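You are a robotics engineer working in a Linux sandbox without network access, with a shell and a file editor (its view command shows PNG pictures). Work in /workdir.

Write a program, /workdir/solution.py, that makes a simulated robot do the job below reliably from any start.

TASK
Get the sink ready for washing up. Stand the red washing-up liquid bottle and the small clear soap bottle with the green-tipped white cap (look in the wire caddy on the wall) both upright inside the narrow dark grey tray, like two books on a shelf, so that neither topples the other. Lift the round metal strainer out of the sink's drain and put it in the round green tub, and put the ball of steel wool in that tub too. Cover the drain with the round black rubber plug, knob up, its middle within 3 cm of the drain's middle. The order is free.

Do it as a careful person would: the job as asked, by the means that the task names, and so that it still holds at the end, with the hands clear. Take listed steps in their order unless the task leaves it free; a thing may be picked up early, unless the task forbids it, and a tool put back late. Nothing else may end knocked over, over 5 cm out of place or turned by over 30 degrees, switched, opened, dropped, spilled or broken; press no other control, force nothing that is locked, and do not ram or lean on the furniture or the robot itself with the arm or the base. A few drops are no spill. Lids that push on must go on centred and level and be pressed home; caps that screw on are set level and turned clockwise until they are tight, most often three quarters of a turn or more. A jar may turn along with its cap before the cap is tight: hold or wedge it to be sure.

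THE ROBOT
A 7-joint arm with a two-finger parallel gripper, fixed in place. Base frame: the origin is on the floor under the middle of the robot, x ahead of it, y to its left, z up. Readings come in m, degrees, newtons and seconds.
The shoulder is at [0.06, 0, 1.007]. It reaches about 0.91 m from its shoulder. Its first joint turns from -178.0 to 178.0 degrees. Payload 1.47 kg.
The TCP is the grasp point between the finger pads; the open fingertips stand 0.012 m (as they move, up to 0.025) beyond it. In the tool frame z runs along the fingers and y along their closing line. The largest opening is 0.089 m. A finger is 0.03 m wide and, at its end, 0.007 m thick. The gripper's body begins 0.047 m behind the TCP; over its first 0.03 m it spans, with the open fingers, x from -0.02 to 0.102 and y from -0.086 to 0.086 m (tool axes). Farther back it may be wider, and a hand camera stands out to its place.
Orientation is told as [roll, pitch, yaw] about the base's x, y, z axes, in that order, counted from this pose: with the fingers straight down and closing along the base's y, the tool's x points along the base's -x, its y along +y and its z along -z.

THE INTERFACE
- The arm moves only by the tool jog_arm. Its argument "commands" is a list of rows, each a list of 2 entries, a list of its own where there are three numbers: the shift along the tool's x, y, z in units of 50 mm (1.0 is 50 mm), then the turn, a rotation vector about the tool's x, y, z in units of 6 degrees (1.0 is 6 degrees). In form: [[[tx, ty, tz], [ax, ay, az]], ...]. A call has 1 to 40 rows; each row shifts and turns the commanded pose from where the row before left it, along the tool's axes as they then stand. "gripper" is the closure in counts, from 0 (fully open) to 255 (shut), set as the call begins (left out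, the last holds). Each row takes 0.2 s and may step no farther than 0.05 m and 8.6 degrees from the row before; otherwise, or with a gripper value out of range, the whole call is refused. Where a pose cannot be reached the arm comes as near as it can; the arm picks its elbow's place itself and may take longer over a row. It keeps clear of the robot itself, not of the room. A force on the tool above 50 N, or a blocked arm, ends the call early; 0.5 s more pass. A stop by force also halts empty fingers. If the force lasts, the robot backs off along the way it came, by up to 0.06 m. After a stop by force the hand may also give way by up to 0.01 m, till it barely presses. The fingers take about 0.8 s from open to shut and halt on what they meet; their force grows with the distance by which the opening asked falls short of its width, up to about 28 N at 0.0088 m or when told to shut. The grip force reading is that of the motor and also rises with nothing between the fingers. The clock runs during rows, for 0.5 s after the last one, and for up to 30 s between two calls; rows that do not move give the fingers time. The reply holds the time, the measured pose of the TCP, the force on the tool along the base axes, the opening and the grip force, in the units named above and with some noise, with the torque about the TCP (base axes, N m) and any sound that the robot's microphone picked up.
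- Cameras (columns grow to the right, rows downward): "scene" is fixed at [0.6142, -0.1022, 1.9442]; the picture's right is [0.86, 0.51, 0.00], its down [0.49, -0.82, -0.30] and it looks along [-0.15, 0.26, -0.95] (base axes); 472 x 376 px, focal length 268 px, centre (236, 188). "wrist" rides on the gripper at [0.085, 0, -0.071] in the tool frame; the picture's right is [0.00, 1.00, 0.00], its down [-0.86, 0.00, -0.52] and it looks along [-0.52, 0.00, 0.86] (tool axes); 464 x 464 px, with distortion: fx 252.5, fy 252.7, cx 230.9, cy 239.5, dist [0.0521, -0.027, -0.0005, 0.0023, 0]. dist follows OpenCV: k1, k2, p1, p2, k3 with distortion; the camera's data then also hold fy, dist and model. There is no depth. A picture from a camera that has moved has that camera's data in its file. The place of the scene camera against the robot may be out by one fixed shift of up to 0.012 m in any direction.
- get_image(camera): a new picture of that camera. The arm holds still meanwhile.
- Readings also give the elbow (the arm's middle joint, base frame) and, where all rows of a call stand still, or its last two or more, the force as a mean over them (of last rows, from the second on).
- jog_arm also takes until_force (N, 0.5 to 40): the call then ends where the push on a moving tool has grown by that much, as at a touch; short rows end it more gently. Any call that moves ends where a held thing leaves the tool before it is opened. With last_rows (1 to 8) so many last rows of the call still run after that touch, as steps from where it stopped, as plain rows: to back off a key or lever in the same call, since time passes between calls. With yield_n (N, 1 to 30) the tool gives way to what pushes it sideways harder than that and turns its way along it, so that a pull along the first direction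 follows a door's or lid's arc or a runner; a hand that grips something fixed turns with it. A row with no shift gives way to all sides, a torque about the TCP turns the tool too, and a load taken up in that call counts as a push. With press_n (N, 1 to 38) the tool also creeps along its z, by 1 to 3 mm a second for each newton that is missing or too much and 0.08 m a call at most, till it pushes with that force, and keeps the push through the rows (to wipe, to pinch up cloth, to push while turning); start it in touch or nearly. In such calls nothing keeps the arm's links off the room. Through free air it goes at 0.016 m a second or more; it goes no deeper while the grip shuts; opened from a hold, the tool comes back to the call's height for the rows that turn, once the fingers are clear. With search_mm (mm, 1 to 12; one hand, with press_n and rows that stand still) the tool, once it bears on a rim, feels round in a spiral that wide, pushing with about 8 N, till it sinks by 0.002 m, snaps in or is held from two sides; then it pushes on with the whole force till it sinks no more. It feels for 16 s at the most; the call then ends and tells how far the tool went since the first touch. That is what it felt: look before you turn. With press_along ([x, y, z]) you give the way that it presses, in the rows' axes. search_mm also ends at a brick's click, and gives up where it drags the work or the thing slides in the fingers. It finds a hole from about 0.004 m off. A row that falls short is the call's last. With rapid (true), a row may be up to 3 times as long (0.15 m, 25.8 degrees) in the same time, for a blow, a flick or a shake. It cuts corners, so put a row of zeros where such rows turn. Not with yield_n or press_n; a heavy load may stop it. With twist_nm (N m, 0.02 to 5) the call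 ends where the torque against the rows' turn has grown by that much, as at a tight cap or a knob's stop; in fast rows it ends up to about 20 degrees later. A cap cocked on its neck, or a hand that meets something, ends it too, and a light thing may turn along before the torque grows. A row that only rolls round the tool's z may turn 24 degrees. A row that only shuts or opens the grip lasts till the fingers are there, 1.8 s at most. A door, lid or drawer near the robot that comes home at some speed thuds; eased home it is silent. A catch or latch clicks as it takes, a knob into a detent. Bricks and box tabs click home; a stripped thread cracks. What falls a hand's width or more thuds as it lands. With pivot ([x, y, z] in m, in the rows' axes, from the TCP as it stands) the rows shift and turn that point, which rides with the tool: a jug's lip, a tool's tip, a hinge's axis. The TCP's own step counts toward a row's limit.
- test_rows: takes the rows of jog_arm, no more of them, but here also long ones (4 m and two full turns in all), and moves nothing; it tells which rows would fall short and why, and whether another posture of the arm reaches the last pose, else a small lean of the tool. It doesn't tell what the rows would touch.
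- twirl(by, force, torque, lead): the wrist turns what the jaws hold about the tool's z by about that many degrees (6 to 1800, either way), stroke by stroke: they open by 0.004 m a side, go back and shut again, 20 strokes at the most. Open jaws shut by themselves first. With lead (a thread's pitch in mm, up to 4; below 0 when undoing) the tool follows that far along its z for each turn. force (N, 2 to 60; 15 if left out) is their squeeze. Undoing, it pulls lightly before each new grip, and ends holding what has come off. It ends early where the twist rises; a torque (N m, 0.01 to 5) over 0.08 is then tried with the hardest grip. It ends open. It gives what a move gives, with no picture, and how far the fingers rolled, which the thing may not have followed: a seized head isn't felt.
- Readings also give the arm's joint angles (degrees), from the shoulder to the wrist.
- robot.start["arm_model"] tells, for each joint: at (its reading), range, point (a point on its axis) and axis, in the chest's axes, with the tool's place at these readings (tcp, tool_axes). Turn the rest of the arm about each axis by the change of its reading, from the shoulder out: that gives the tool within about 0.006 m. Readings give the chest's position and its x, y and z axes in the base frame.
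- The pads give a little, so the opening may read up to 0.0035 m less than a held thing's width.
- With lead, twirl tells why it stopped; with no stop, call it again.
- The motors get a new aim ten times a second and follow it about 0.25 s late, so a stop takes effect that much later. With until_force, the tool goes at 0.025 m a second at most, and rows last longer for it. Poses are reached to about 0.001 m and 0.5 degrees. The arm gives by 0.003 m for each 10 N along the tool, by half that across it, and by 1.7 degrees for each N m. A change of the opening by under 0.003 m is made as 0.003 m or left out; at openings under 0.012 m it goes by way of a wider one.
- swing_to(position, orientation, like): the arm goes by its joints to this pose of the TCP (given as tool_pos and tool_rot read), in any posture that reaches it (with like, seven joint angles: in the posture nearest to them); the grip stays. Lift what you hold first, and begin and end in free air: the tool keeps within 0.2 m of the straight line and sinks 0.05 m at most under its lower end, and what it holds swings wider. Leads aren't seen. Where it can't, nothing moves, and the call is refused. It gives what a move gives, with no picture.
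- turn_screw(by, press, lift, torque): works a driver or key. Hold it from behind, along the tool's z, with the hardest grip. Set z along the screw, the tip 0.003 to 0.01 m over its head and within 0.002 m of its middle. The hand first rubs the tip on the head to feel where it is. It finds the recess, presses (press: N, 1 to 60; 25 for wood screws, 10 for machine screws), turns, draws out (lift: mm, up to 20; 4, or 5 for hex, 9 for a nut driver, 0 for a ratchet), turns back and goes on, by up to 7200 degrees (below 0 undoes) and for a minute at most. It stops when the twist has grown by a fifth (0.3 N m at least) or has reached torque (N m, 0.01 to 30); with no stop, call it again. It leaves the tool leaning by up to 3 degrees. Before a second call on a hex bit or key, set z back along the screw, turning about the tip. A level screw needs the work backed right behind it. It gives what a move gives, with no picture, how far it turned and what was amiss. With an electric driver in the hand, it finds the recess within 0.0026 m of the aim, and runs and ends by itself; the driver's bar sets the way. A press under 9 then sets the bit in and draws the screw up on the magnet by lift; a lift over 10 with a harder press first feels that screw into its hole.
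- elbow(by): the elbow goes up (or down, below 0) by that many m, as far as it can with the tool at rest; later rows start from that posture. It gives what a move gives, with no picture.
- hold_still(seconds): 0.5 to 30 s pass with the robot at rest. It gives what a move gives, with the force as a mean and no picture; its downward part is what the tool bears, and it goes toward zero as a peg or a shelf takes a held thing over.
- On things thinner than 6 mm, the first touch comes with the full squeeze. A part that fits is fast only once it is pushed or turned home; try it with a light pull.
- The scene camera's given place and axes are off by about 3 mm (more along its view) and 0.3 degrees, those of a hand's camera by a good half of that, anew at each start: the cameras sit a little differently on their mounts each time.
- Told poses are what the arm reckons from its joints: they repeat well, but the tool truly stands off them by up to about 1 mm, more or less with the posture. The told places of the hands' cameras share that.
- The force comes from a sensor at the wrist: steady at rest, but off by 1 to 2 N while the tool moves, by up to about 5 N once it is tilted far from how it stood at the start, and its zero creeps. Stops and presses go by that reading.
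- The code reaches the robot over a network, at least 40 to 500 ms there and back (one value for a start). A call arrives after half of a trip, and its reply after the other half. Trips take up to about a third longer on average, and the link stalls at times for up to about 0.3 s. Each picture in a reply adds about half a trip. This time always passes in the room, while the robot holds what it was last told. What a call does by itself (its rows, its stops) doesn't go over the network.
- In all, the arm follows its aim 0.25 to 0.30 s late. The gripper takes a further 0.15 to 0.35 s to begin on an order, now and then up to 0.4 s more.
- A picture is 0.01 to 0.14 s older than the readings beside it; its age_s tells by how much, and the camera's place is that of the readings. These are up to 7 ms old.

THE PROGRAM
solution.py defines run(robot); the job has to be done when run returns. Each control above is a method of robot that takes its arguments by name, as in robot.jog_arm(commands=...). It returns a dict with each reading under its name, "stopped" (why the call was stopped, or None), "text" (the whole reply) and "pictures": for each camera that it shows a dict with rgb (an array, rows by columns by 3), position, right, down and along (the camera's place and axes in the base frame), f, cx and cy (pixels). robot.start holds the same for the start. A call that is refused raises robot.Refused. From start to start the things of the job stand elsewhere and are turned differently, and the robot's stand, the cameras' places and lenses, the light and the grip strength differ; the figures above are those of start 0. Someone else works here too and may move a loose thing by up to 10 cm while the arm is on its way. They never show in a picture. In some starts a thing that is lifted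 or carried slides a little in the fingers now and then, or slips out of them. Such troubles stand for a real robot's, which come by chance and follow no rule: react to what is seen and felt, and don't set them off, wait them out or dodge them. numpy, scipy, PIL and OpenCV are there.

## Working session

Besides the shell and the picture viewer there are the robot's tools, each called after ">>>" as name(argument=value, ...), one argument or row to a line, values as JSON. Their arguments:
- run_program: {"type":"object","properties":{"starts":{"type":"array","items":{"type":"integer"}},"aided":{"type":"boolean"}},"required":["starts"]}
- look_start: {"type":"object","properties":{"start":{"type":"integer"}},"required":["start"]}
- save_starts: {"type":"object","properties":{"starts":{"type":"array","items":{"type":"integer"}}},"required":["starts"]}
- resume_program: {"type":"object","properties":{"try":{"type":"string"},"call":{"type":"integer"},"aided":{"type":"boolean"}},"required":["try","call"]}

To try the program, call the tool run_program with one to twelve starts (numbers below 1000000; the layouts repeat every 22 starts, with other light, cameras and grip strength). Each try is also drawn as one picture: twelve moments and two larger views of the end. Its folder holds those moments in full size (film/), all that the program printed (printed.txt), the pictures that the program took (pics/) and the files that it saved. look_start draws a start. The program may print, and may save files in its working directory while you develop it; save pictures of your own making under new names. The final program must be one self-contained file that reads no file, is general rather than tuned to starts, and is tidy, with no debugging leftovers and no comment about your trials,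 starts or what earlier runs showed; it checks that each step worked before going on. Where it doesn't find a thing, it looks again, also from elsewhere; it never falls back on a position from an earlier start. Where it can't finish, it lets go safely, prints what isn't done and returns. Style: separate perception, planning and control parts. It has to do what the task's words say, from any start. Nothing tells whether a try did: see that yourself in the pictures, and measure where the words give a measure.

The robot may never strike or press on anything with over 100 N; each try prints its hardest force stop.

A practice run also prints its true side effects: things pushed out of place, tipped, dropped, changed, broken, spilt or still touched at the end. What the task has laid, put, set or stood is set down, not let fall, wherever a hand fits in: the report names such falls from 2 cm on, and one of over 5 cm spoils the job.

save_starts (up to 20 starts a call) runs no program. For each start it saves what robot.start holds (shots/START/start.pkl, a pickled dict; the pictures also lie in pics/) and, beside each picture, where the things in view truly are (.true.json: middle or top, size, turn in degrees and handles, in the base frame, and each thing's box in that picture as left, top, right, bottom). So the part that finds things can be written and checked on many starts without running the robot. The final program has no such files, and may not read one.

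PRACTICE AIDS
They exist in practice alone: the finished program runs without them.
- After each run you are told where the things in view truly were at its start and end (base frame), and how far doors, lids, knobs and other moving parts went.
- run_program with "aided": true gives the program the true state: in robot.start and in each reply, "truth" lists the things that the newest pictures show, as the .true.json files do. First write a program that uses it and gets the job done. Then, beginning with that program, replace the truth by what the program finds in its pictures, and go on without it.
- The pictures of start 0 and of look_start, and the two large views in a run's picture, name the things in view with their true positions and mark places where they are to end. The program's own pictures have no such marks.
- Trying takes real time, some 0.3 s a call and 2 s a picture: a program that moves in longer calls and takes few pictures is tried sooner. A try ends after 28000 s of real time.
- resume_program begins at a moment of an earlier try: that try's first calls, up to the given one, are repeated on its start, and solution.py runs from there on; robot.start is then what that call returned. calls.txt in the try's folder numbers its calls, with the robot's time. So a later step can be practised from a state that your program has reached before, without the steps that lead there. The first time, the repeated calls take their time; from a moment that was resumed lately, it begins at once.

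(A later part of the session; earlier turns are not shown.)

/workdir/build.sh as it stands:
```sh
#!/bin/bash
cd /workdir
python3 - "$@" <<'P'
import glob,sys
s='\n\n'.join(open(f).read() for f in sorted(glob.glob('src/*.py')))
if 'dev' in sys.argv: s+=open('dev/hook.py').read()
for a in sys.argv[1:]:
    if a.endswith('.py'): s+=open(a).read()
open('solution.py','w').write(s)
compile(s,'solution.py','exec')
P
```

```bash
cd /workdir; grep -v "find\|pic " runs/031_start7/log.txt | cut -c1-170 | head -40
```

```text
   5.6 room err -0.2 1.2 0.0 yaw -0.1
  16.6    jog_arm [0.337, -0.4305, 1.1285] w 0.0 F [0.1, 0.6, -0.2]  
  24.3    jog_arm [0.477, -0.6126, 0.8783] w 0.0 F [0.2, 0.2, 0.8]  stopped in row 14: TOUCH's l
  25.6   SLIDE True [ 0.4773 -0.6128  0.8782] [-0.2  1.1  3.9]
  29.9    TRUTH wool [0.483, -0.616, 0.835] -> [0.534, -0.603, 0.835] yaw 163.0 163.0 tilt 0
  29.9    jog_arm [0.5353, -0.5937, 0.8785] w 0.0 F [0.6, 0.5, 2.6]  stopped in row 17: TOUCH's l
  29.9   SLIDE False [ 0.5353 -0.5937  0.8785] [0.6 0.5 2.6]
  36.2 searched wool
  36.2 DRAWN az -78 lean 29 shift [0.093 0.029 0.   ] now [-0.013 -0.647  0.82 ]
  39.8    jog_arm [0.4878, -0.5259, 1.0015] w 0.0 F [0.1, 0.3, -0.1]  
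  46.8    jog_arm [0.5277, -0.6031, 0.8785] w 0.0 F [-0.3, 0.7, 0.7]  stopped in row 13: TOUCH's l
  48.2   SLIDE True [ 0.528  -0.6033  0.8785] [-0.5  1.2  3.5]
  51.4    TRUTH wool [0.534, -0.603, 0.835] -> [0.573, -0.589, 0.835] yaw 163.0 162.0 tilt 0
  51.4   SLIDE True [ 0.5702 -0.5859  0.8784] [-2.1 -0.3  5.6]
  57.6 searched wool
  57.6 DRAWN az -68 lean 29 shift [0.043 0.018 0.   ] now [ 0.027 -0.631  0.82 ]
  57.6 SETUP done [ 0.027 -0.631  0.82 ] (0.03, -0.629)
  71.2    jog_arm [0.3366, -0.4308, 1.1285] w 0.0 F [0.4, 0.5, 0.2]  
  74.6    TRUTH wool [0.573, -0.587, 0.835] -> [0.524, -0.596, 0.835] yaw 162.0 163.0 tilt 0
  76.6    TRUTH wool [0.524, -0.596, 0.835] -> [0.492, -0.602, 0.835] yaw 163.0 164.0 tilt 0
  87.0 searched wool
  87.0 DRAWN az -68 lean 29 shift [-0.108 -0.023  0.   ] now [-0.054 -0.646  0.82 ]
  96.3 grasp wool az -94 lean 15 err 0.9 3.8 -0.0
 104.2    jog_arm [0.4939, -0.5942, 0.8497] w 0.0482 F [0.3, 0.2, -0.1]  
 107.3 picked wool cpu 6.6
 111.6 lined wool az -70 lean 17 held err -0.9 3.6 0.4 truetilt 2 tilt 2.3
 119.6 lowered True -3.5 mm
 122.0    REST wool [0.319, -0.728, 0.839] tilt 0
 124.5 placed wool cpu 0.4
 124.5 END cpu 10 undone [] {'wool': 1}
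```

```bash
cd /workdir; ./build.sh; awk 'length>119{print FILENAME": "FNR": "length}' solution.py; python3 -m pyflakes solution.py 2>&1 | head; wc -l solution.py; rm -rf src_v2; cp -r src src_v2
```

```text
python3.13: No module named pyflakes
1921 solution.py
```

>>> run_program(
  starts=[52,53,54,55,56,57,58,59,60,61,62,63],
)

```text
start 52: the program ran to its end; ended at 266 s after 147 calls; force stops 0; side effects: none; picture: runs/032_start52/film.png
truly, at the start (base frame, m): washing-up liquid bottle middle [0.494, -0.049, 0.921], turned 40.0 degrees; door tray top [0.566, 0.17, 0.824], turned -45.0 degrees; dish soap bottle middle [0.385, 0.739, 0.995], turned -45.0 degrees; drain strainer middle [0.283, 0.561, 0.629], turned -45.0 degrees; small plastic tub middle [0.635, -0.139, 0.852], turned -2.0 degrees; steel scourer middle [0.745, -0.025, 0.835], turned -104.0 degrees; sink plug middle [0.403, 0.102, 0.835], turned -167.0 degrees; plug hole top [0.283, 0.561, 0.654], turned -45.0 degrees; rubber band end middle [0.504, 0.456, 0.985]; microfibre towel middle [0.606, 0.497, 1.189], its own corners [[0.575, 0.546, 1.033], [0.653, 0.469, 1.072], [0.626, 0.46, 1.079], [0.575, 0.51, 1.063]], 6% lying open; cap of the red washing-up liquid bottle middle [0.494, -0.049, 1.018], turned 40.0 degrees; rubber band middle [0.485, 0.528, 1.026]; rubber band middle [0.485, 0.532, 1.025]; swivel spout middle [0.482, 0.473, 0.958], turned to 41.0 degrees (shut 41.0, open 0.0); rubber band middle [0.485, 0.539, 1.025]; rubber band middle [0.486, 0.542, 1.025]
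truly, at the end (base frame, m): washing-up liquid bottle middle [0.598, 0.139, 0.925], turned 136.0 degrees; door tray top [0.566, 0.17, 0.824], turned -45.0 degrees; dish soap bottle middle [0.53, 0.205, 0.875], turned -50.0 degrees; drain strainer middle [0.624, -0.144, 0.852], turned -92.0 degrees; small plastic tub middle [0.636, -0.139, 0.852], turned -2.0 degrees; steel scourer middle [0.663, -0.135, 0.839], turned 178.0 degrees; sink plug middle [0.283, 0.565, 0.669], turned -115.0 degrees; plug hole top [0.283, 0.561, 0.654], turned -45.0 degrees; cap of the red washing-up liquid bottle middle [0.598, 0.139, 1.022], turned 136.0 degrees; soap bottle cap middle [0.53, 0.205, 0.932], turned -50.0 degrees; storage tray middle [0.566, 0.17, 0.861], turned -45.0 degrees; wire utensil holder middle [0.703, 0.318, 0.935], turned -45.0 degrees; swivel spout middle [0.482, 0.473, 0.958], turned to 41.0 degrees (shut 41.0, open 0.0); microfibre towel middle [0.606, 0.497, 1.189], its own corners [[0.575, 0.546, 1.033], [0.653, 0.469, 1.072], [0.626, 0.46, 1.079], [0.575, 0.51, 1.063]], 6% lying open; rubber band middle [0.485, 0.528, 1.026]; rubber band middle [0.485, 0.532, 1.025]
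truly, parts that move: swivel spout turns from 41 (shut) to 0 (open) degrees: 41 at the start, 41 to 41 on the way, 41 at the end; mixer lever turns from 0 (shut) to 24 (open) degrees: -0 at the start, -0 to -0 on the way, -0 at the end; hot-cold swing of the mixer lever turns from 41 (shut) to -41 (open) degrees: 41 at the start, 41 to 41 on the way, 41 at the end; top drawer of the right unit slides from 0 (shut) to 455 (open) mm: 0 at the start, 0 to 0 on the way, 0 at the end; filter tap knob turns from 0 (shut) to 90 (open) degrees: -0 at the start, -0 to -0 on the way, -0 at the end

start 53: the program ran to its end; ended at 320 s after 151 calls; force stops 0; side effects: none; picture: runs/032_start53/film.png
truly, at the start (base frame, m): washing-up liquid bottle middle [0.261, -0.403, 0.921], turned -37.0 degrees; door tray top [0.522, -0.324, 0.824], turned 105.0 degrees; dish soap bottle middle [0.745, 0.2, 0.995], turned -90.0 degrees; drain strainer middle [0.547, 0.147, 0.629], turned -90.0 degrees; small plastic tub middle [0.329, -0.623, 0.852], turned -96.0 degrees; steel scourer middle [0.5, -0.51, 0.835], turned -90.0 degrees; sink plug middle [0.318, -0.225, 0.836], turned -5.0 degrees; plug hole top [0.547, 0.147, 0.654], turned -90.0 degrees; rubber band end middle [0.629, -0.084, 0.985]; microfibre towel middle [0.73, -0.127, 1.189], its own corners [[0.743, -0.071, 1.033], [0.744, -0.18, 1.072], [0.718, -0.168, 1.079], [0.717, -0.097, 1.063]], 6% lying open; rubber band middle [0.666, -0.02, 1.026]; rubber band middle [0.669, -0.017, 1.025]; rubber band middle [0.674, -0.013, 1.025]; swivel spout middle [0.626, -0.057, 0.958], turned to 41.0 degrees (shut 41.0, open 0.0); rubber band middle [0.677, -0.01, 1.025]; rubber band middle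 [0.68, -0.007, 1.025]
truly, at the end (base frame, m): washing-up liquid bottle middle [0.535, -0.366, 0.925], turned -70.0 degrees; door tray top [0.522, -0.324, 0.824], turned 105.0 degrees; dish soap bottle middle [0.509, -0.277, 0.875], turned -72.0 degrees; drain strainer middle [0.319, -0.612, 0.856], turned -143.0 degrees; small plastic tub middle [0.33, -0.626, 0.852], turned -97.0 degrees; steel scourer middle [0.346, -0.66, 0.839], turned -179.0 degrees; sink plug middle [0.552, 0.148, 0.669], turned 52.0 degrees; plug hole top [0.547, 0.147, 0.654], turned -90.0 degrees; cap of the red washing-up liquid bottle middle [0.535, -0.366, 1.022], turned -70.0 degrees; soap bottle cap middle [0.509, -0.277, 0.932], turned -72.0 degrees; storage tray middle [0.522, -0.324, 0.861], turned 105.0 degrees; wire utensil holder middle [0.672, -0.322, 0.935], turned -90.0 degrees; swivel spout middle [0.626, -0.057, 0.958], turned to 41.0 degrees (shut 41.0, open 0.0); microfibre towel middle [0.73, -0.127, 1.189], its own corners [[0.743, -0.071, 1.033], [0.744, -0.18, 1.072], [0.718, -0.168, 1.079], [0.717, -0.097, 1.063]], 6% lying open; rubber band middle [0.666, -0.02, 1.026]; cutting board middle [0.778, -0.35, 0.949], turned -90.0 degrees
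truly, parts that move: swivel spout turns from 41 (shut) to 0 (open) degrees: 41 at the start, 41 to 41 on the way, 41 at the end; mixer lever turns from 0 (shut) to 24 (open) degrees: -0 at the start, -0 to -0 on the way, -0 at the end; hot-cold swing of the mixer lever turns from 41 (shut) to -41 (open) degrees: 41 at the start, 41 to 41 on the way, 41 at the end; top drawer of the right unit slides from 0 (shut) to 455 (open) mm: 0 at the start, 0 to 0 on the way, 0 at the end

start 54: the program ran to its end; ended at 274 s after 167 calls; force stops 0; side effects: none; picture: runs/032_start54/film.png
truly, at the start (base frame, m): washing-up liquid bottle middle [0.292, -0.423, 0.921], turned 1.0 degrees; door tray top [0.527, -0.318, 0.824], turned -88.0 degrees; dish soap bottle middle [0.754, 0.181, 0.995], turned -16.0 degrees; drain strainer middle [0.547, 0.147, 0.629], turned -90.0 degrees; small plastic tub middle [0.29, -0.576, 0.852], turned 154.0 degrees; steel scourer middle [0.492, -0.619, 0.835], turned 95.0 degrees; sink plug middle [0.265, -0.287, 0.835], turned 94.0 degrees; plug hole top [0.547, 0.147, 0.654], turned -90.0 degrees; cap of the red washing-up liquid bottle middle [0.292, -0.423, 1.018], turned 1.0 degrees; microfibre towel middle [0.73, -0.127, 1.189], its own corners [[0.743, -0.071, 1.033], [0.744, -0.18, 1.072], [0.718, -0.168, 1.079], [0.717, -0.097, 1.063]], 6% lying open; rubber band end middle [0.629, -0.084, 0.985]; rubber band middle [0.666, -0.02, 1.026]; swivel spout middle [0.626, -0.057, 0.958], turned to 41.0 degrees (shut 41.0, open 0.0); mixer lever middle [0.7, 0.01, 1.071], turned to -0.0 degrees (shut 0.0, open 24.0); storage tray middle [0.527, -0.318, 0.861], turned -88.0 degrees; wire utensil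 holder middle [0.672, -0.322, 0.935], turned -90.0 degrees
truly, at the end (base frame, m): washing-up liquid bottle middle [0.524, -0.272, 0.925], turned 84.0 degrees; door tray top [0.527, -0.318, 0.824], turned -88.0 degrees; dish soap bottle middle [0.528, -0.366, 0.875], turned -87.0 degrees; drain strainer middle [0.28, -0.571, 0.851], turned -145.0 degrees; small plastic tub middle [0.29, -0.577, 0.852], turned 154.0 degrees; steel scourer middle [0.303, -0.606, 0.839], turned 93.0 degrees; sink plug middle [0.55, 0.147, 0.669], turned 165.0 degrees; plug hole top [0.547, 0.147, 0.654], turned -90.0 degrees; cap of the red washing-up liquid bottle middle [0.524, -0.272, 1.022], turned 84.0 degrees; soap bottle cap middle [0.528, -0.366, 0.932], turned -87.0 degrees; storage tray middle [0.527, -0.318, 0.861], turned -88.0 degrees; wire utensil holder middle [0.672, -0.322, 0.935], turned -90.0 degrees; swivel spout middle [0.626, -0.057, 0.958], turned to 41.0 degrees (shut 41.0, open 0.0); microfibre towel middle [0.73, -0.127, 1.189], its own corners [[0.743, -0.071, 1.033], [0.744, -0.18, 1.072], [0.718, -0.168, 1.079], [0.717, -0.097, 1.063]], 6% lying open; cutting board middle [0.778, -0.35, 0.949], turned -90.0 degrees; mixer lever middle [0.7, 0.01, 1.071], turned to -0.0 degrees (shut 0.0, open 24.0)
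truly, parts that move: swivel spout turns from 41 (shut) to 0 (open) degrees: 41 at the start, 41 to 41 on the way, 41 at the end; mixer lever turns from 0 (shut) to 24 (open) degrees: -0 at the start, -0 to -0 on the way, -0 at the end; hot-cold swing of the mixer lever turns from 41 (shut) to -41 (open) degrees: 41 at the start, 41 to 41 on the way, 41 at the end; top drawer of the right unit slides from 0 (shut) to 455 (open) mm: 0 at the start, 0 to 0 on the way, 0 at the end

start 55: the program ran to its end; ended at 288 s after 152 calls; force stops 0; side effects: none; picture: runs/032_start55/film.png
truly, at the start (base frame, m): washing-up liquid bottle middle [0.348, -0.492, 0.921], turned -55.0 degrees; door tray top [0.479, -0.387, 0.824], turned 100.0 degrees; dish soap bottle middle [0.745, 0.15, 0.995], turned -90.0 degrees; drain strainer middle [0.547, 0.097, 0.629], turned -90.0 degrees; small plastic tub middle [0.38, -0.64, 0.852], turned -90.0 degrees; steel scourer middle [0.5, -0.56, 0.835], turned -90.0 degrees; sink plug middle [0.313, -0.341, 0.835], turned -110.0 degrees; plug hole top [0.547, 0.097, 0.654], turned -90.0 degrees; rubber band end middle [0.629, -0.134, 0.985]; rubber band middle [0.666, -0.07, 1.026]; rubber band middle [0.669, -0.067, 1.025]; rubber band middle [0.674, -0.063, 1.025]; swivel spout middle [0.626, -0.107, 0.958], turned to 41.0 degrees (shut 41.0, open 0.0); rubber band middle [0.677, -0.06, 1.025]; rubber band middle [0.68, -0.057, 1.025]; mixer lever middle [0.7, -0.04, 1.071], turned to -0.0 degrees (shut 0.0, open 24.0)
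truly, at the end (base frame, m): washing-up liquid bottle middle [0.488, -0.426, 0.925], turned -83.0 degrees; door tray top [0.479, -0.387, 0.824], turned 100.0 degrees; dish soap bottle middle [0.472, -0.337, 0.875], turned 102.0 degrees; drain strainer middle [0.367, -0.633, 0.857], turned -121.0 degrees; small plastic tub middle [0.382, -0.643, 0.852], turned -90.0 degrees; steel scourer middle [0.413, -0.664, 0.839], turned -36.0 degrees; sink plug middle [0.552, 0.099, 0.669], turned -46.0 degrees; plug hole top [0.547, 0.097, 0.654], turned -90.0 degrees; cap of the red washing-up liquid bottle middle [0.488, -0.426, 1.022], turned -83.0 degrees; soap bottle cap middle [0.472, -0.337, 0.932], turned 102.0 degrees; storage tray middle [0.479, -0.387, 0.861], turned 100.0 degrees; wire utensil holder middle [0.672, -0.372, 0.935], turned -90.0 degrees; swivel spout middle [0.626, -0.107, 0.958], turned to 41.0 degrees (shut 41.0, open 0.0); microfibre towel middle [0.73, -0.177, 1.189], its own corners [[0.743, -0.121, 1.033], [0.744, -0.23, 1.072], [0.718, -0.218, 1.079], [0.717, -0.147, 1.063]], 6% lying open; mixer lever middle [0.7, -0.04, 1.071], turned to -0.0 degrees (shut 0.0, open 24.0); cutting board middle [0.778, -0.4, 0.949], turned -90.0 degrees
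truly, parts that move: swivel spout turns from 41 (shut) to 0 (open) degrees: 41 at the start, 41 to 41 on the way, 41 at the end; mixer lever turns from 0 (shut) to 24 (open) degrees: -0 at the start, -0 to -0 on the way, -0 at the end; filter tap knob turns from 0 (shut) to 90 (open) degrees: -0 at the start, -0 to -0 on the way, -0 at the end; hot-cold swing of the mixer lever turns from 41 (shut) to -41 (open) degrees: 41 at the start, 41 to 41 on the way, 41 at the end

start 56: the program ran to its end; ended at 286 s after 158 calls; force stops 0; side effects: none; picture: runs/032_start56/film.png
truly, at the start (base frame, m): washing-up liquid bottle middle [0.296, -0.481, 0.921], turned -21.0 degrees; door tray top [0.485, -0.406, 0.824], turned -74.0 degrees; dish soap bottle middle [0.745, 0.1, 0.995], turned -90.0 degrees; drain strainer middle [0.547, 0.047, 0.629], turned -90.0 degrees; small plastic tub middle [0.354, -0.698, 0.852], turned 64.0 degrees; steel scourer middle [0.5, -0.61, 0.835], turned -90.0 degrees; sink plug middle [0.321, -0.338, 0.835], turned 33.0 degrees; plug hole top [0.547, 0.047, 0.654], turned -90.0 degrees; cap of the red washing-up liquid bottle middle [0.296, -0.481, 1.018], turned -21.0 degrees; rubber band end middle [0.629, -0.183, 0.985]; microfibre towel middle [0.73, -0.227, 1.189], its own corners [[0.743, -0.171, 1.033], [0.744, -0.28, 1.072], [0.718, -0.268, 1.079], [0.717, -0.196, 1.063]], 6% lying open; rubber band middle [0.666, -0.12, 1.026]; rubber band middle [0.669, -0.117, 1.025]; swivel spout middle [0.626, -0.157, 0.958], turned to 41.0 degrees (shut 41.0, open 0.0); rubber band middle [0.674, -0.112, 1.025]; rubber band middle [0.677, -0.11, 1.025]
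truly, at the end (base frame, m): washing-up liquid bottle middle [0.498, -0.449, 0.925], turned -77.0 degrees; door tray top [0.485, -0.406, 0.824], turned -74.0 degrees; dish soap bottle middle [0.473, -0.36, 0.875], turned 104.0 degrees; drain strainer middle [0.351, -0.692, 0.851], turned -164.0 degrees; small plastic tub middle [0.354, -0.698, 0.852], turned 64.0 degrees; steel scourer middle [0.367, -0.734, 0.839], turned -99.0 degrees; sink plug middle [0.548, 0.047, 0.669], turned 93.0 degrees; plug hole top [0.547, 0.047, 0.654], turned -90.0 degrees; cap of the red washing-up liquid bottle middle [0.498, -0.449, 1.022], turned -77.0 degrees; soap bottle cap middle [0.473, -0.36, 0.932], turned 104.0 degrees; storage tray middle [0.485, -0.406, 0.861], turned -74.0 degrees; swivel spout middle [0.626, -0.157, 0.958], turned to 41.0 degrees (shut 41.0, open 0.0); wire utensil holder middle [0.672, -0.422, 0.935], turned -90.0 degrees; microfibre towel middle [0.73, -0.227, 1.189], its own corners [[0.743, -0.171, 1.033], [0.744, -0.28, 1.072], [0.718, -0.268, 1.079], [0.717, -0.196, 1.063]], 6% lying open; mixer lever middle [0.7, -0.089, 1.071], turned to -0.0 degrees (shut 0.0, open 24.0); cutting board middle [0.778, -0.45, 0.949], turned -90.0 degrees
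truly, parts that move: swivel spout turns from 41 (shut) to 0 (open) degrees: 41 at the start, 41 to 41 on the way, 41 at the end; filter tap knob turns from 0 (shut) to 90 (open) degrees: -0 at the start, -0 to -0 on the way, -0 at the end; mixer lever turns from 0 (shut) to 24 (open) degrees: -0 at the start, -0 to -0 on the way, -0 at the end; hot-cold swing of the mixer lever turns from 41 (shut) to -41 (open) degrees: 41 at the start, 41 to 41 on the way, 41 at the end

start 57: the program ran to its end; ended at 247 s after 149 calls; force stops 0; side effects: none; picture: runs/032_start57/film.png
truly, at the start (base frame, m): washing-up liquid bottle middle [0.273, -0.489, 0.921], turned -132.0 degrees; door tray top [0.471, -0.367, 0.824], turned 107.0 degrees; dish soap bottle middle [0.745, 0.15, 0.995], turned -90.0 degrees; drain strainer middle [0.547, 0.097, 0.629], turned -90.0 degrees; small plastic tub middle [0.317, -0.654, 0.852], turned -71.0 degrees; steel scourer middle [0.458, -0.629, 0.835], turned 170.0 degrees; sink plug middle [0.273, -0.34, 0.835], turned 116.0 degrees; plug hole top [0.547, 0.097, 0.654], turned -90.0 degrees; cap of the red washing-up liquid bottle middle [0.273, -0.489, 1.018], turned -132.0 degrees
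truly, at the end (base frame, m): washing-up liquid bottle middle [0.484, -0.41, 0.925], turned -74.0 degrees; door tray top [0.471, -0.367, 0.824], turned 107.0 degrees; dish soap bottle middle [0.459, -0.319, 0.875], turned 109.0 degrees; drain strainer middle [0.307, -0.647, 0.852], turned -140.0 degrees; small plastic tub middle [0.317, -0.654, 0.852], turned -71.0 degrees; steel scourer middle [0.333, -0.678, 0.839], turned -155.0 degrees; sink plug middle [0.552, 0.098, 0.669], turned -173.0 degrees; plug hole top [0.547, 0.097, 0.654], turned -90.0 degrees; cap of the red washing-up liquid bottle middle [0.485, -0.41, 1.022], turned -74.0 degrees; soap bottle cap middle [0.459, -0.319, 0.932], turned 109.0 degrees; storage tray middle [0.471, -0.367, 0.861], turned 107.0 degrees; swivel spout middle [0.626, -0.107, 0.958], turned to 41.0 degrees (shut 41.0, open 0.0); wire utensil holder middle [0.672, -0.372, 0.935], turned -90.0 degrees; microfibre towel middle [0.73, -0.177, 1.189], its own corners [[0.743, -0.121, 1.033], [0.744, -0.23, 1.072], [0.718, -0.218, 1.079], [0.717, -0.147, 1.063]], 6% lying open; mixer lever middle [0.7, -0.04, 1.071], turned to -0.0 degrees (shut 0.0, open 24.0); cutting board middle [0.778, -0.4, 0.949], turned -90.0 degrees
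truly, parts that move: hot-cold swing of the mixer lever turns from 41 (shut) to -41 (open) degrees: 41 at the start, 41 to 41 on the way, 41 at the end; mixer lever turns from 0 (shut) to 24 (open) degrees: -0 at the start, -0 to -0 on the way, -0 at the end; swivel spout turns from 41 (shut) to 0 (open) degrees: 41 at the start, 41 to 41 on the way, 41 at the end; filter tap knob turns from 0 (shut) to 90 (open) degrees: -0 at the start, -0 to -0 on the way, -0 at the end; top drawer of the right unit slides from 0 (shut) to 455 (open) mm: 0 at the start, 0 to 0 on the way, 0 at the end

start 58: the program ran to its end; ended at 268 s after 160 calls; force stops 0; side effects: none; picture: runs/032_start58/film.png
truly, at the start (base frame, m): washing-up liquid bottle middle [0.36, -0.487, 0.921], turned 16.0 degrees; door tray top [0.486, -0.436, 0.824], turned 89.0 degrees; dish soap bottle middle [0.745, 0.1, 0.995], turned -90.0 degrees; drain strainer middle [0.547, 0.047, 0.629], turned -90.0 degrees; small plastic tub middle [0.279, -0.673, 0.852], turned 92.0 degrees; steel scourer middle [0.464, -0.645, 0.835], turned -14.0 degrees; sink plug middle [0.3, -0.328, 0.835], turned -121.0 degrees; plug hole top [0.547, 0.047, 0.654], turned -90.0 degrees; rubber band end middle [0.629, -0.183, 0.985]; rubber band middle [0.666, -0.12, 1.026]; rubber band middle [0.669, -0.117, 1.025]; rubber band middle [0.674, -0.112, 1.025]; rubber band middle [0.677, -0.11, 1.025]; microfibre towel middle [0.73, -0.227, 1.189], its own corners [[0.743, -0.171, 1.033], [0.744, -0.28, 1.072], [0.718, -0.268, 1.079], [0.717, -0.196, 1.063]], 6% lying open; swivel spout middle [0.626, -0.157, 0.958], turned to 41.0 degrees (shut 41.0, open 0.0); rubber band middle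 [0.68, -0.107, 1.025]
truly, at the end (base frame, m): washing-up liquid bottle middle [0.487, -0.48, 0.925], turned 88.0 degrees; door tray top [0.486, -0.436, 0.824], turned 89.0 degrees; dish soap bottle middle [0.486, -0.387, 0.875], turned 91.0 degrees; drain strainer middle [0.272, -0.67, 0.851], turned -156.0 degrees; small plastic tub middle [0.279, -0.673, 0.852], turned 92.0 degrees; steel scourer middle [0.293, -0.706, 0.839], turned -92.0 degrees; sink plug middle [0.552, 0.049, 0.669], turned -59.0 degrees; plug hole top [0.547, 0.047, 0.654], turned -90.0 degrees; cap of the red washing-up liquid bottle middle [0.487, -0.48, 1.022], turned 88.0 degrees; soap bottle cap middle [0.486, -0.387, 0.932], turned 91.0 degrees; storage tray middle [0.486, -0.436, 0.861], turned 89.0 degrees; rubber band end middle [0.629, -0.183, 0.985]; wire utensil holder middle [0.672, -0.422, 0.935], turned -90.0 degrees; swivel spout middle [0.626, -0.157, 0.958], turned to 41.0 degrees (shut 41.0, open 0.0); microfibre towel middle [0.73, -0.227, 1.189], its own corners [[0.743, -0.171, 1.033], [0.744, -0.28, 1.072], [0.718, -0.268, 1.079], [0.717, -0.196, 1.063]], 6% lying open; mixer lever middle [0.7, -0.089, 1.071], turned to -0.0 degrees (shut 0.0, open 24.0)
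truly, parts that move: swivel spout turns from 41 (shut) to 0 (open) degrees: 41 at the start, 41 to 41 on the way, 41 at the end; filter tap knob turns from 0 (shut) to 90 (open) degrees: -0 at the start, -0 to -0 on the way, -0 at the end; mixer lever turns from 0 (shut) to 24 (open) degrees: -0 at the start, -0 to -0 on the way, -0 at the end; hot-cold swing of the mixer lever turns from 41 (shut) to -41 (open) degrees: 41 at the start, 41 to 41 on the way, 41 at the end

start 59: the program ran to its end; ended at 315 s after 159 calls; force stops 0; side effects: none; picture: runs/032_start59/film.png
truly, at the start (base frame, m): washing-up liquid bottle middle [0.365, -0.519, 0.921], turned 79.0 degrees; door tray top [0.608, -0.4, 0.824], turned -65.0 degrees; dish soap bottle middle [0.852, 0.113, 0.995], turned 20.0 degrees; drain strainer middle [0.647, 0.047, 0.629], turned -90.0 degrees; small plastic tub middle [0.451, -0.701, 0.852], turned -62.0 degrees; steel scourer middle [0.6, -0.61, 0.835], turned -90.0 degrees; sink plug middle [0.406, -0.327, 0.836], turned 12.0 degrees; plug hole top [0.647, 0.047, 0.654], turned -90.0 degrees; cap of the red washing-up liquid bottle middle [0.365, -0.519, 1.018], turned 79.0 degrees
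truly, at the end (base frame, m): washing-up liquid bottle middle [0.588, -0.359, 0.925], turned 115.0 degrees; dish soap bottle middle [0.629, -0.443, 0.875], turned -70.0 degrees; drain strainer middle [0.454, -0.702, 0.853], turned 171.0 degrees; small plastic tub middle [0.452, -0.703, 0.852], turned -62.0 degrees; steel scourer middle [0.472, -0.735, 0.839], turned -82.0 degrees; sink plug middle [0.651, 0.051, 0.669], turned 60.0 degrees; plug hole top [0.647, 0.047, 0.654], turned -90.0 degrees; cap of the red washing-up liquid bottle middle [0.588, -0.359, 1.022], turned 115.0 degrees; soap bottle cap middle [0.629, -0.443, 0.932], turned -70.0 degrees; storage tray middle [0.608, -0.4, 0.861], turned -65.0 degrees; swivel spout middle [0.726, -0.157, 0.958], turned to 41.0 degrees (shut 41.0, open 0.0); wire utensil holder middle [0.772, -0.422, 0.935], turned -90.0 degrees; microfibre towel middle [0.83, -0.227, 1.189], its own corners [[0.843, -0.171, 1.033], [0.844, -0.28, 1.072], [0.818, -0.268, 1.079], [0.817, -0.197, 1.063]], 6% lying open; mixer lever middle [0.8, -0.09, 1.071], turned to -0.0 degrees (shut 0.0, open 24.0); cutting board middle [0.878, -0.45, 0.949], turned -90.0 degrees; lace curtain middle [0.911, -0.478, 1.293], its own corners [[0.904, -0.246, 1.083], [0.909, -0.71, 1.084], [0.911, -0.705, 1.503], [0.9, -0.25, 1.503]], 4% lying open
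truly, parts that move: swivel spout turns from 41 (shut) to 0 (open) degrees: 41 at the start, 41 to 41 on the way, 41 at the end; filter tap knob turns from 0 (shut) to 90 (open) degrees: -0 at the start, -0 to -0 on the way, -0 at the end; mixer lever turns from 0 (shut) to 24 (open) degrees: -0 at the start, -0 to -0 on the way, -0 at the end; hot-cold swing of the mixer lever turns from 41 (shut) to -41 (open) degrees: 41 at the start, 41 to 41 on the way, 41 at the end; top drawer of the right unit slides from 0 (shut) to 455 (open) mm: 0 at the start, 0 to 0 on the way, 0 at the end

start 60: the program ran to its end; ended at 264 s after 147 calls; force stops 0; side effects: none; picture: runs/032_start60/film.png
truly, at the start (base frame, m): washing-up liquid bottle middle [0.283, -0.534, 0.921], turned -11.0 degrees; door tray top [0.456, -0.461, 0.824], turned -94.0 degrees; dish soap bottle middle [0.767, 0.049, 0.995], turned 109.0 degrees; drain strainer middle [0.547, -0.003, 0.629], turned -90.0 degrees; small plastic tub middle [0.294, -0.684, 0.852], turned 77.0 degrees; steel scourer middle [0.482, -0.671, 0.835], turned 84.0 degrees; sink plug middle [0.332, -0.384, 0.835], turned -9.0 degrees; plug hole top [0.547, -0.003, 0.654], turned -90.0 degrees; dish brush middle [0.706, 0.139, 1.222], turned -90.0 degrees; rubber band middle [0.666, -0.17, 1.026]; rubber band middle [0.669, -0.167, 1.025]; mixer lever middle [0.7, -0.14, 1.071], turned to -0.0 degrees (shut 0.0, open 24.0); rubber band middle [0.674, -0.163, 1.025]; rubber band middle [0.677, -0.16, 1.025]; rubber band middle [0.68, -0.157, 1.025]; rubber band middle [0.683, -0.155, 1.024]
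truly, at the end (base frame, m): washing-up liquid bottle middle [0.451, -0.507, 0.925], turned 89.0 degrees; door tray top [0.456, -0.461, 0.824], turned -94.0 degrees; dish soap bottle middle [0.46, -0.409, 0.875], turned 83.0 degrees; drain strainer middle [0.284, -0.68, 0.851], turned -115.0 degrees; small plastic tub middle [0.294, -0.684, 0.852], turned 77.0 degrees; steel scourer middle [0.324, -0.699, 0.839], turned 134.0 degrees; sink plug middle [0.551, -0.004, 0.669], turned 56.0 degrees; plug hole top [0.547, -0.003, 0.654], turned -90.0 degrees; cap of the red washing-up liquid bottle middle [0.451, -0.507, 1.022], turned 89.0 degrees; soap bottle cap middle [0.46, -0.409, 0.932], turned 83.0 degrees; storage tray middle [0.456, -0.461, 0.861], turned -94.0 degrees; rubber band end middle [0.629, -0.234, 0.985]; swivel spout middle [0.626, -0.207, 0.958], turned to 41.0 degrees (shut 41.0, open 0.0); wire utensil holder middle [0.672, -0.472, 0.935], turned -90.0 degrees; microfibre towel middle [0.73, -0.277, 1.189], its own corners [[0.743, -0.221, 1.033], [0.744, -0.33, 1.072], [0.718, -0.318, 1.079], [0.717, -0.247, 1.063]], 6% lying open; mixer lever middle [0.7, -0.14, 1.071], turned to -0.0 degrees (shut 0.0, open 24.0)
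truly, parts that move: mixer lever turns from 0 (shut) to 24 (open) degrees: -0 at the start, -0 to -0 on the way, -0 at the end; swivel spout turns from 41 (shut) to 0 (open) degrees: 41 at the start, 41 to 41 on the way, 41 at the end; filter tap knob turns from 0 (shut) to 90 (open) degrees: -0 at the start, -0 to -0 on the way, -0 at the end; hot-cold swing of the mixer lever turns from 41 (shut) to -41 (open) degrees: 41 at the start, 41 to 41 on the way, 41 at the end; top drawer of the right unit slides from 0 (shut) to 455 (open) mm: 0 at the start, 0 to 0 on the way, 0 at the end

start 61: the program ran to its end; ended at 313 s after 159 calls; force stops 0; side effects: none; picture: runs/032_start61/film.png
truly, at the start (base frame, m): washing-up liquid bottle middle [0.383, -0.544, 0.921], turned 5.0 degrees; door tray top [0.52, -0.43, 0.824], turned -90.0 degrees; dish soap bottle middle [0.795, 0.1, 0.995], turned -90.0 degrees; drain strainer middle [0.597, 0.047, 0.629], turned -90.0 degrees; small plastic tub middle [0.337, -0.704, 0.852], turned -99.0 degrees; steel scourer middle [0.55, -0.61, 0.835], turned -90.0 degrees; sink plug middle [0.392, -0.391, 0.835], turned 172.0 degrees; plug hole top [0.597, 0.047, 0.654], turned -90.0 degrees; rubber band end middle [0.679, -0.184, 0.985]; swivel spout middle [0.676, -0.157, 0.958], turned to 41.0 degrees (shut 41.0, open 0.0); rubber band middle [0.716, -0.12, 1.026]; rubber band middle [0.719, -0.117, 1.025]; rubber band middle [0.724, -0.113, 1.025]; rubber band middle [0.727, -0.11, 1.025]; rubber band middle [0.73, -0.107, 1.025]; rubber band middle [0.733, -0.105, 1.024]
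truly, at the end (base frame, m): washing-up liquid bottle middle [0.515, -0.476, 0.925], turned 86.0 degrees; door tray top [0.52, -0.43, 0.824], turned -90.0 degrees; dish soap bottle middle [0.52, -0.382, 0.875], turned -88.0 degrees; drain strainer middle [0.332, -0.698, 0.851], turned -145.0 degrees; small plastic tub middle [0.337, -0.704, 0.852], turned -99.0 degrees; steel scourer middle [0.352, -0.737, 0.839], turned -76.0 degrees; sink plug middle [0.597, 0.046, 0.669], turned -138.0 degrees; plug hole top [0.597, 0.047, 0.654], turned -90.0 degrees; cap of the red washing-up liquid bottle middle [0.515, -0.476, 1.022], turned 86.0 degrees; soap bottle cap middle [0.52, -0.382, 0.932], turned -88.0 degrees; storage tray middle [0.52, -0.43, 0.861], turned -90.0 degrees; swivel spout middle [0.676, -0.157, 0.958], turned to 41.0 degrees (shut 41.0, open 0.0); wire utensil holder middle [0.722, -0.422, 0.935], turned -90.0 degrees; rubber band middle [0.716, -0.12, 1.026]; microfibre towel middle [0.78, -0.227, 1.189], its own corners [[0.793, -0.171, 1.033], [0.794, -0.28, 1.072], [0.768, -0.268, 1.079], [0.767, -0.197, 1.063]], 6% lying open; rubber band middle [0.719, -0.117, 1.025]
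truly, parts that move: swivel spout turns from 41 (shut) to 0 (open) degrees: 41 at the start, 41 to 41 on the way, 41 at the end; mixer lever turns from 0 (shut) to 24 (open) degrees: -0 at the start, -0 to -0 on the way, -0 at the end; hot-cold swing of the mixer lever turns from 41 (shut) to -41 (open) degrees: 41 at the start, 41 to 41 on the way, 41 at the end; top drawer of the right unit slides from 0 (shut) to 455 (open) mm: 0 at the start, 0 to 0 on the way, 0 at the end; second drawer of the right unit slides from 0 (shut) to 455 (open) mm: 0 at the start, 0 to 0 on the way, 0 at the end; filter tap knob turns from 0 (shut) to 90 (open) degrees: -0 at the start, -0 to -0 on the way, -0 at the end

start 62: the program ran to its end; ended at 279 s after 151 calls; force stops 0; side effects: none; picture: runs/032_start62/film.png
truly, at the start (base frame, m): washing-up liquid bottle middle [0.257, -0.539, 0.921], turned -124.0 degrees; door tray top [0.422, -0.398, 0.824], turned 90.0 degrees; dish soap bottle middle [0.745, 0.1, 0.995], turned -90.0 degrees; drain strainer middle [0.547, 0.047, 0.629], turned -90.0 degrees; small plastic tub middle [0.345, -0.726, 0.852], turned 87.0 degrees; steel scourer middle [0.5, -0.61, 0.835], turned -90.0 degrees; sink plug middle [0.284, -0.358, 0.835], turned 14.0 degrees; plug hole top [0.547, 0.047, 0.654], turned -90.0 degrees; rubber band end middle [0.629, -0.184, 0.985]; microfibre towel middle [0.73, -0.227, 1.189], its own corners [[0.743, -0.171, 1.033], [0.744, -0.28, 1.072], [0.718, -0.268, 1.079], [0.717, -0.197, 1.063]], 6% lying open; rubber band middle [0.666, -0.12, 1.026]; rubber band middle [0.669, -0.117, 1.025]; rubber band middle [0.674, -0.113, 1.025]; rubber band middle [0.677, -0.11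, 1.025]; mixer lever middle [0.7, -0.09, 1.071], turned to -0.0 degrees (shut 0.0, open 24.0); swivel spout middle [0.626, -0.157, 0.958], turned to 41.0 degrees (shut 41.0, open 0.0)
truly, at the end (base frame, m): washing-up liquid bottle middle [0.421, -0.354, 0.925], turned -92.0 degrees; door tray top [0.422, -0.398, 0.824], turned 90.0 degrees; dish soap bottle middle [0.423, -0.448, 0.875], turned 88.0 degrees; drain strainer middle [0.337, -0.716, 0.853], turned -158.0 degrees; small plastic tub middle [0.345, -0.733, 0.852], turned 88.0 degrees; steel scourer middle [0.356, -0.77, 0.839], turned -57.0 degrees; sink plug middle [0.55, 0.047, 0.669], turned 77.0 degrees; plug hole top [0.547, 0.047, 0.654], turned -90.0 degrees; cap of the red washing-up liquid bottle middle [0.421, -0.354, 1.022], turned -92.0 degrees; soap bottle cap middle [0.423, -0.448, 0.932], turned 88.0 degrees; storage tray middle [0.422, -0.398, 0.861], turned 90.0 degrees; swivel spout middle [0.626, -0.157, 0.958], turned to 41.0 degrees (shut 41.0, open 0.0); wire utensil holder middle [0.672, -0.422, 0.935], turned -90.0 degrees; microfibre towel middle [0.73, -0.227, 1.189], its own corners [[0.743, -0.171, 1.033], [0.744, -0.28, 1.072], [0.718, -0.268, 1.079], [0.717, -0.197, 1.063]], 6% lying open; mixer lever middle [0.7, -0.09, 1.071], turned to -0.0 degrees (shut 0.0, open 24.0)
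truly, parts that move: mixer lever turns from 0 (shut) to 24 (open) degrees: -0 at the start, -0 to -0 on the way, -0 at the end; swivel spout turns from 41 (shut) to 0 (open) degrees: 41 at the start, 41 to 41 on the way, 41 at the end; hot-cold swing of the mixer lever turns from 41 (shut) to -41 (open) degrees: 41 at the start, 41 to 41 on the way, 41 at the end; top drawer of the right unit slides from 0 (shut) to 455 (open) mm: 0 at the start, 0 to 0 on the way, 0 at the end

start 63: the program ran to its end; ended at 288 s after 159 calls; force stops 0; side effects: none; picture: runs/032_start63/film.png
truly, at the start (base frame, m): washing-up liquid bottle middle [0.26, -0.538, 0.921], turned -91.0 degrees; door tray top [0.507, -0.41, 0.825], turned 115.0 degrees; dish soap bottle middle [0.767, 0.045, 0.995], turned 100.0 degrees; drain strainer middle [0.547, -0.003, 0.629], turned -90.0 degrees; small plastic tub middle [0.369, -0.73, 0.852], turned -8.0 degrees; steel scourer middle [0.5, -0.66, 0.835], turned -90.0 degrees; sink plug middle [0.287, -0.413, 0.835], turned -161.0 degrees; plug hole top [0.547, -0.003, 0.654], turned -90.0 degrees; cap of the red washing-up liquid bottle middle [0.26, -0.538, 1.018], turned -91.0 degrees; rubber band end middle [0.629, -0.234, 0.985]; storage tray middle [0.507, -0.411, 0.862], turned 115.0 degrees; swivel spout middle [0.626, -0.207, 0.958], turned to 41.0 degrees (shut 41.0, open 0.0); microfibre towel middle [0.73, -0.277, 1.189], its own corners [[0.743, -0.221, 1.033], [0.744, -0.33, 1.072], [0.718, -0.318, 1.079], [0.717, -0.247, 1.063]], 6% lying open; rubber band middle [0.666, -0.17, 1.026]; rubber band middle [0.669, -0.167, 1.025]
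truly, at the end (base frame, m): washing-up liquid bottle middle [0.487, -0.37, 0.927], turned -63.0 degrees; door tray top [0.507, -0.41, 0.825], turned 115.0 degrees; dish soap bottle middle [0.527, -0.456, 0.876], turned 115.0 degrees; drain strainer middle [0.359, -0.72, 0.854], turned -152.0 degrees; small plastic tub middle [0.371, -0.734, 0.852], turned -8.0 degrees; steel scourer middle [0.39, -0.767, 0.839], turned -76.0 degrees; sink plug middle [0.551, -0.001, 0.669], turned -97.0 degrees; plug hole top [0.547, -0.003, 0.654], turned -90.0 degrees; cap of the red washing-up liquid bottle middle [0.487, -0.371, 1.024], turned -63.0 degrees; soap bottle cap middle [0.527, -0.456, 0.933], turned 115.0 degrees; rubber band end middle [0.629, -0.234, 0.985]; storage tray middle [0.507, -0.411, 0.862], turned 115.0 degrees; swivel spout middle [0.626, -0.207, 0.958], turned to 41.0 degrees (shut 41.0, open 0.0); microfibre towel middle [0.73, -0.277, 1.189], its own corners [[0.743, -0.221, 1.033], [0.744, -0.33, 1.072], [0.718, -0.318, 1.079], [0.717, -0.247, 1.063]], 6% lying open; wire utensil holder middle [0.672, -0.472, 0.935], turned -90.0 degrees; mixer lever middle [0.7, -0.14, 1.071], turned to -0.0 degrees (shut 0.0, open 24.0)
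truly, parts that move: swivel spout turns from 41 (shut) to 0 (open) degrees: 41 at the start, 41 to 41 on the way, 41 at the end; filter tap knob turns from 0 (shut) to 90 (open) degrees: -0 at the start, -0 to -0 on the way, -0 at the end; mixer lever turns from 0 (shut) to 24 (open) degrees: -0 at the start, -0 to -0 on the way, -0 at the end; hot-cold swing of the mixer lever turns from 41 (shut) to -41 (open) degrees: 41 at the start, 41 to 41 on the way, 41 at the end; top drawer of the right unit slides from 0 (shut) to 455 (open) mm: 0 at the start, 0 to 0 on the way, 0 at the end
```

```bash
cd /workdir; wc -c runs/032_*/printed.txt; cat runs/032_*/printed.txt | head -20
```

```text
0 runs/032_start52/printed.txt
0 runs/032_start53/printed.txt
0 runs/032_start54/printed.txt
0 runs/032_start55/printed.txt
0 runs/032_start56/printed.txt
0 runs/032_start57/printed.txt
0 runs/032_start58/printed.txt
0 runs/032_start59/printed.txt
0 runs/032_start60/printed.txt
0 runs/032_start61/printed.txt
0 runs/032_start62/printed.txt
0 runs/032_start63/printed.txt
0 total
```

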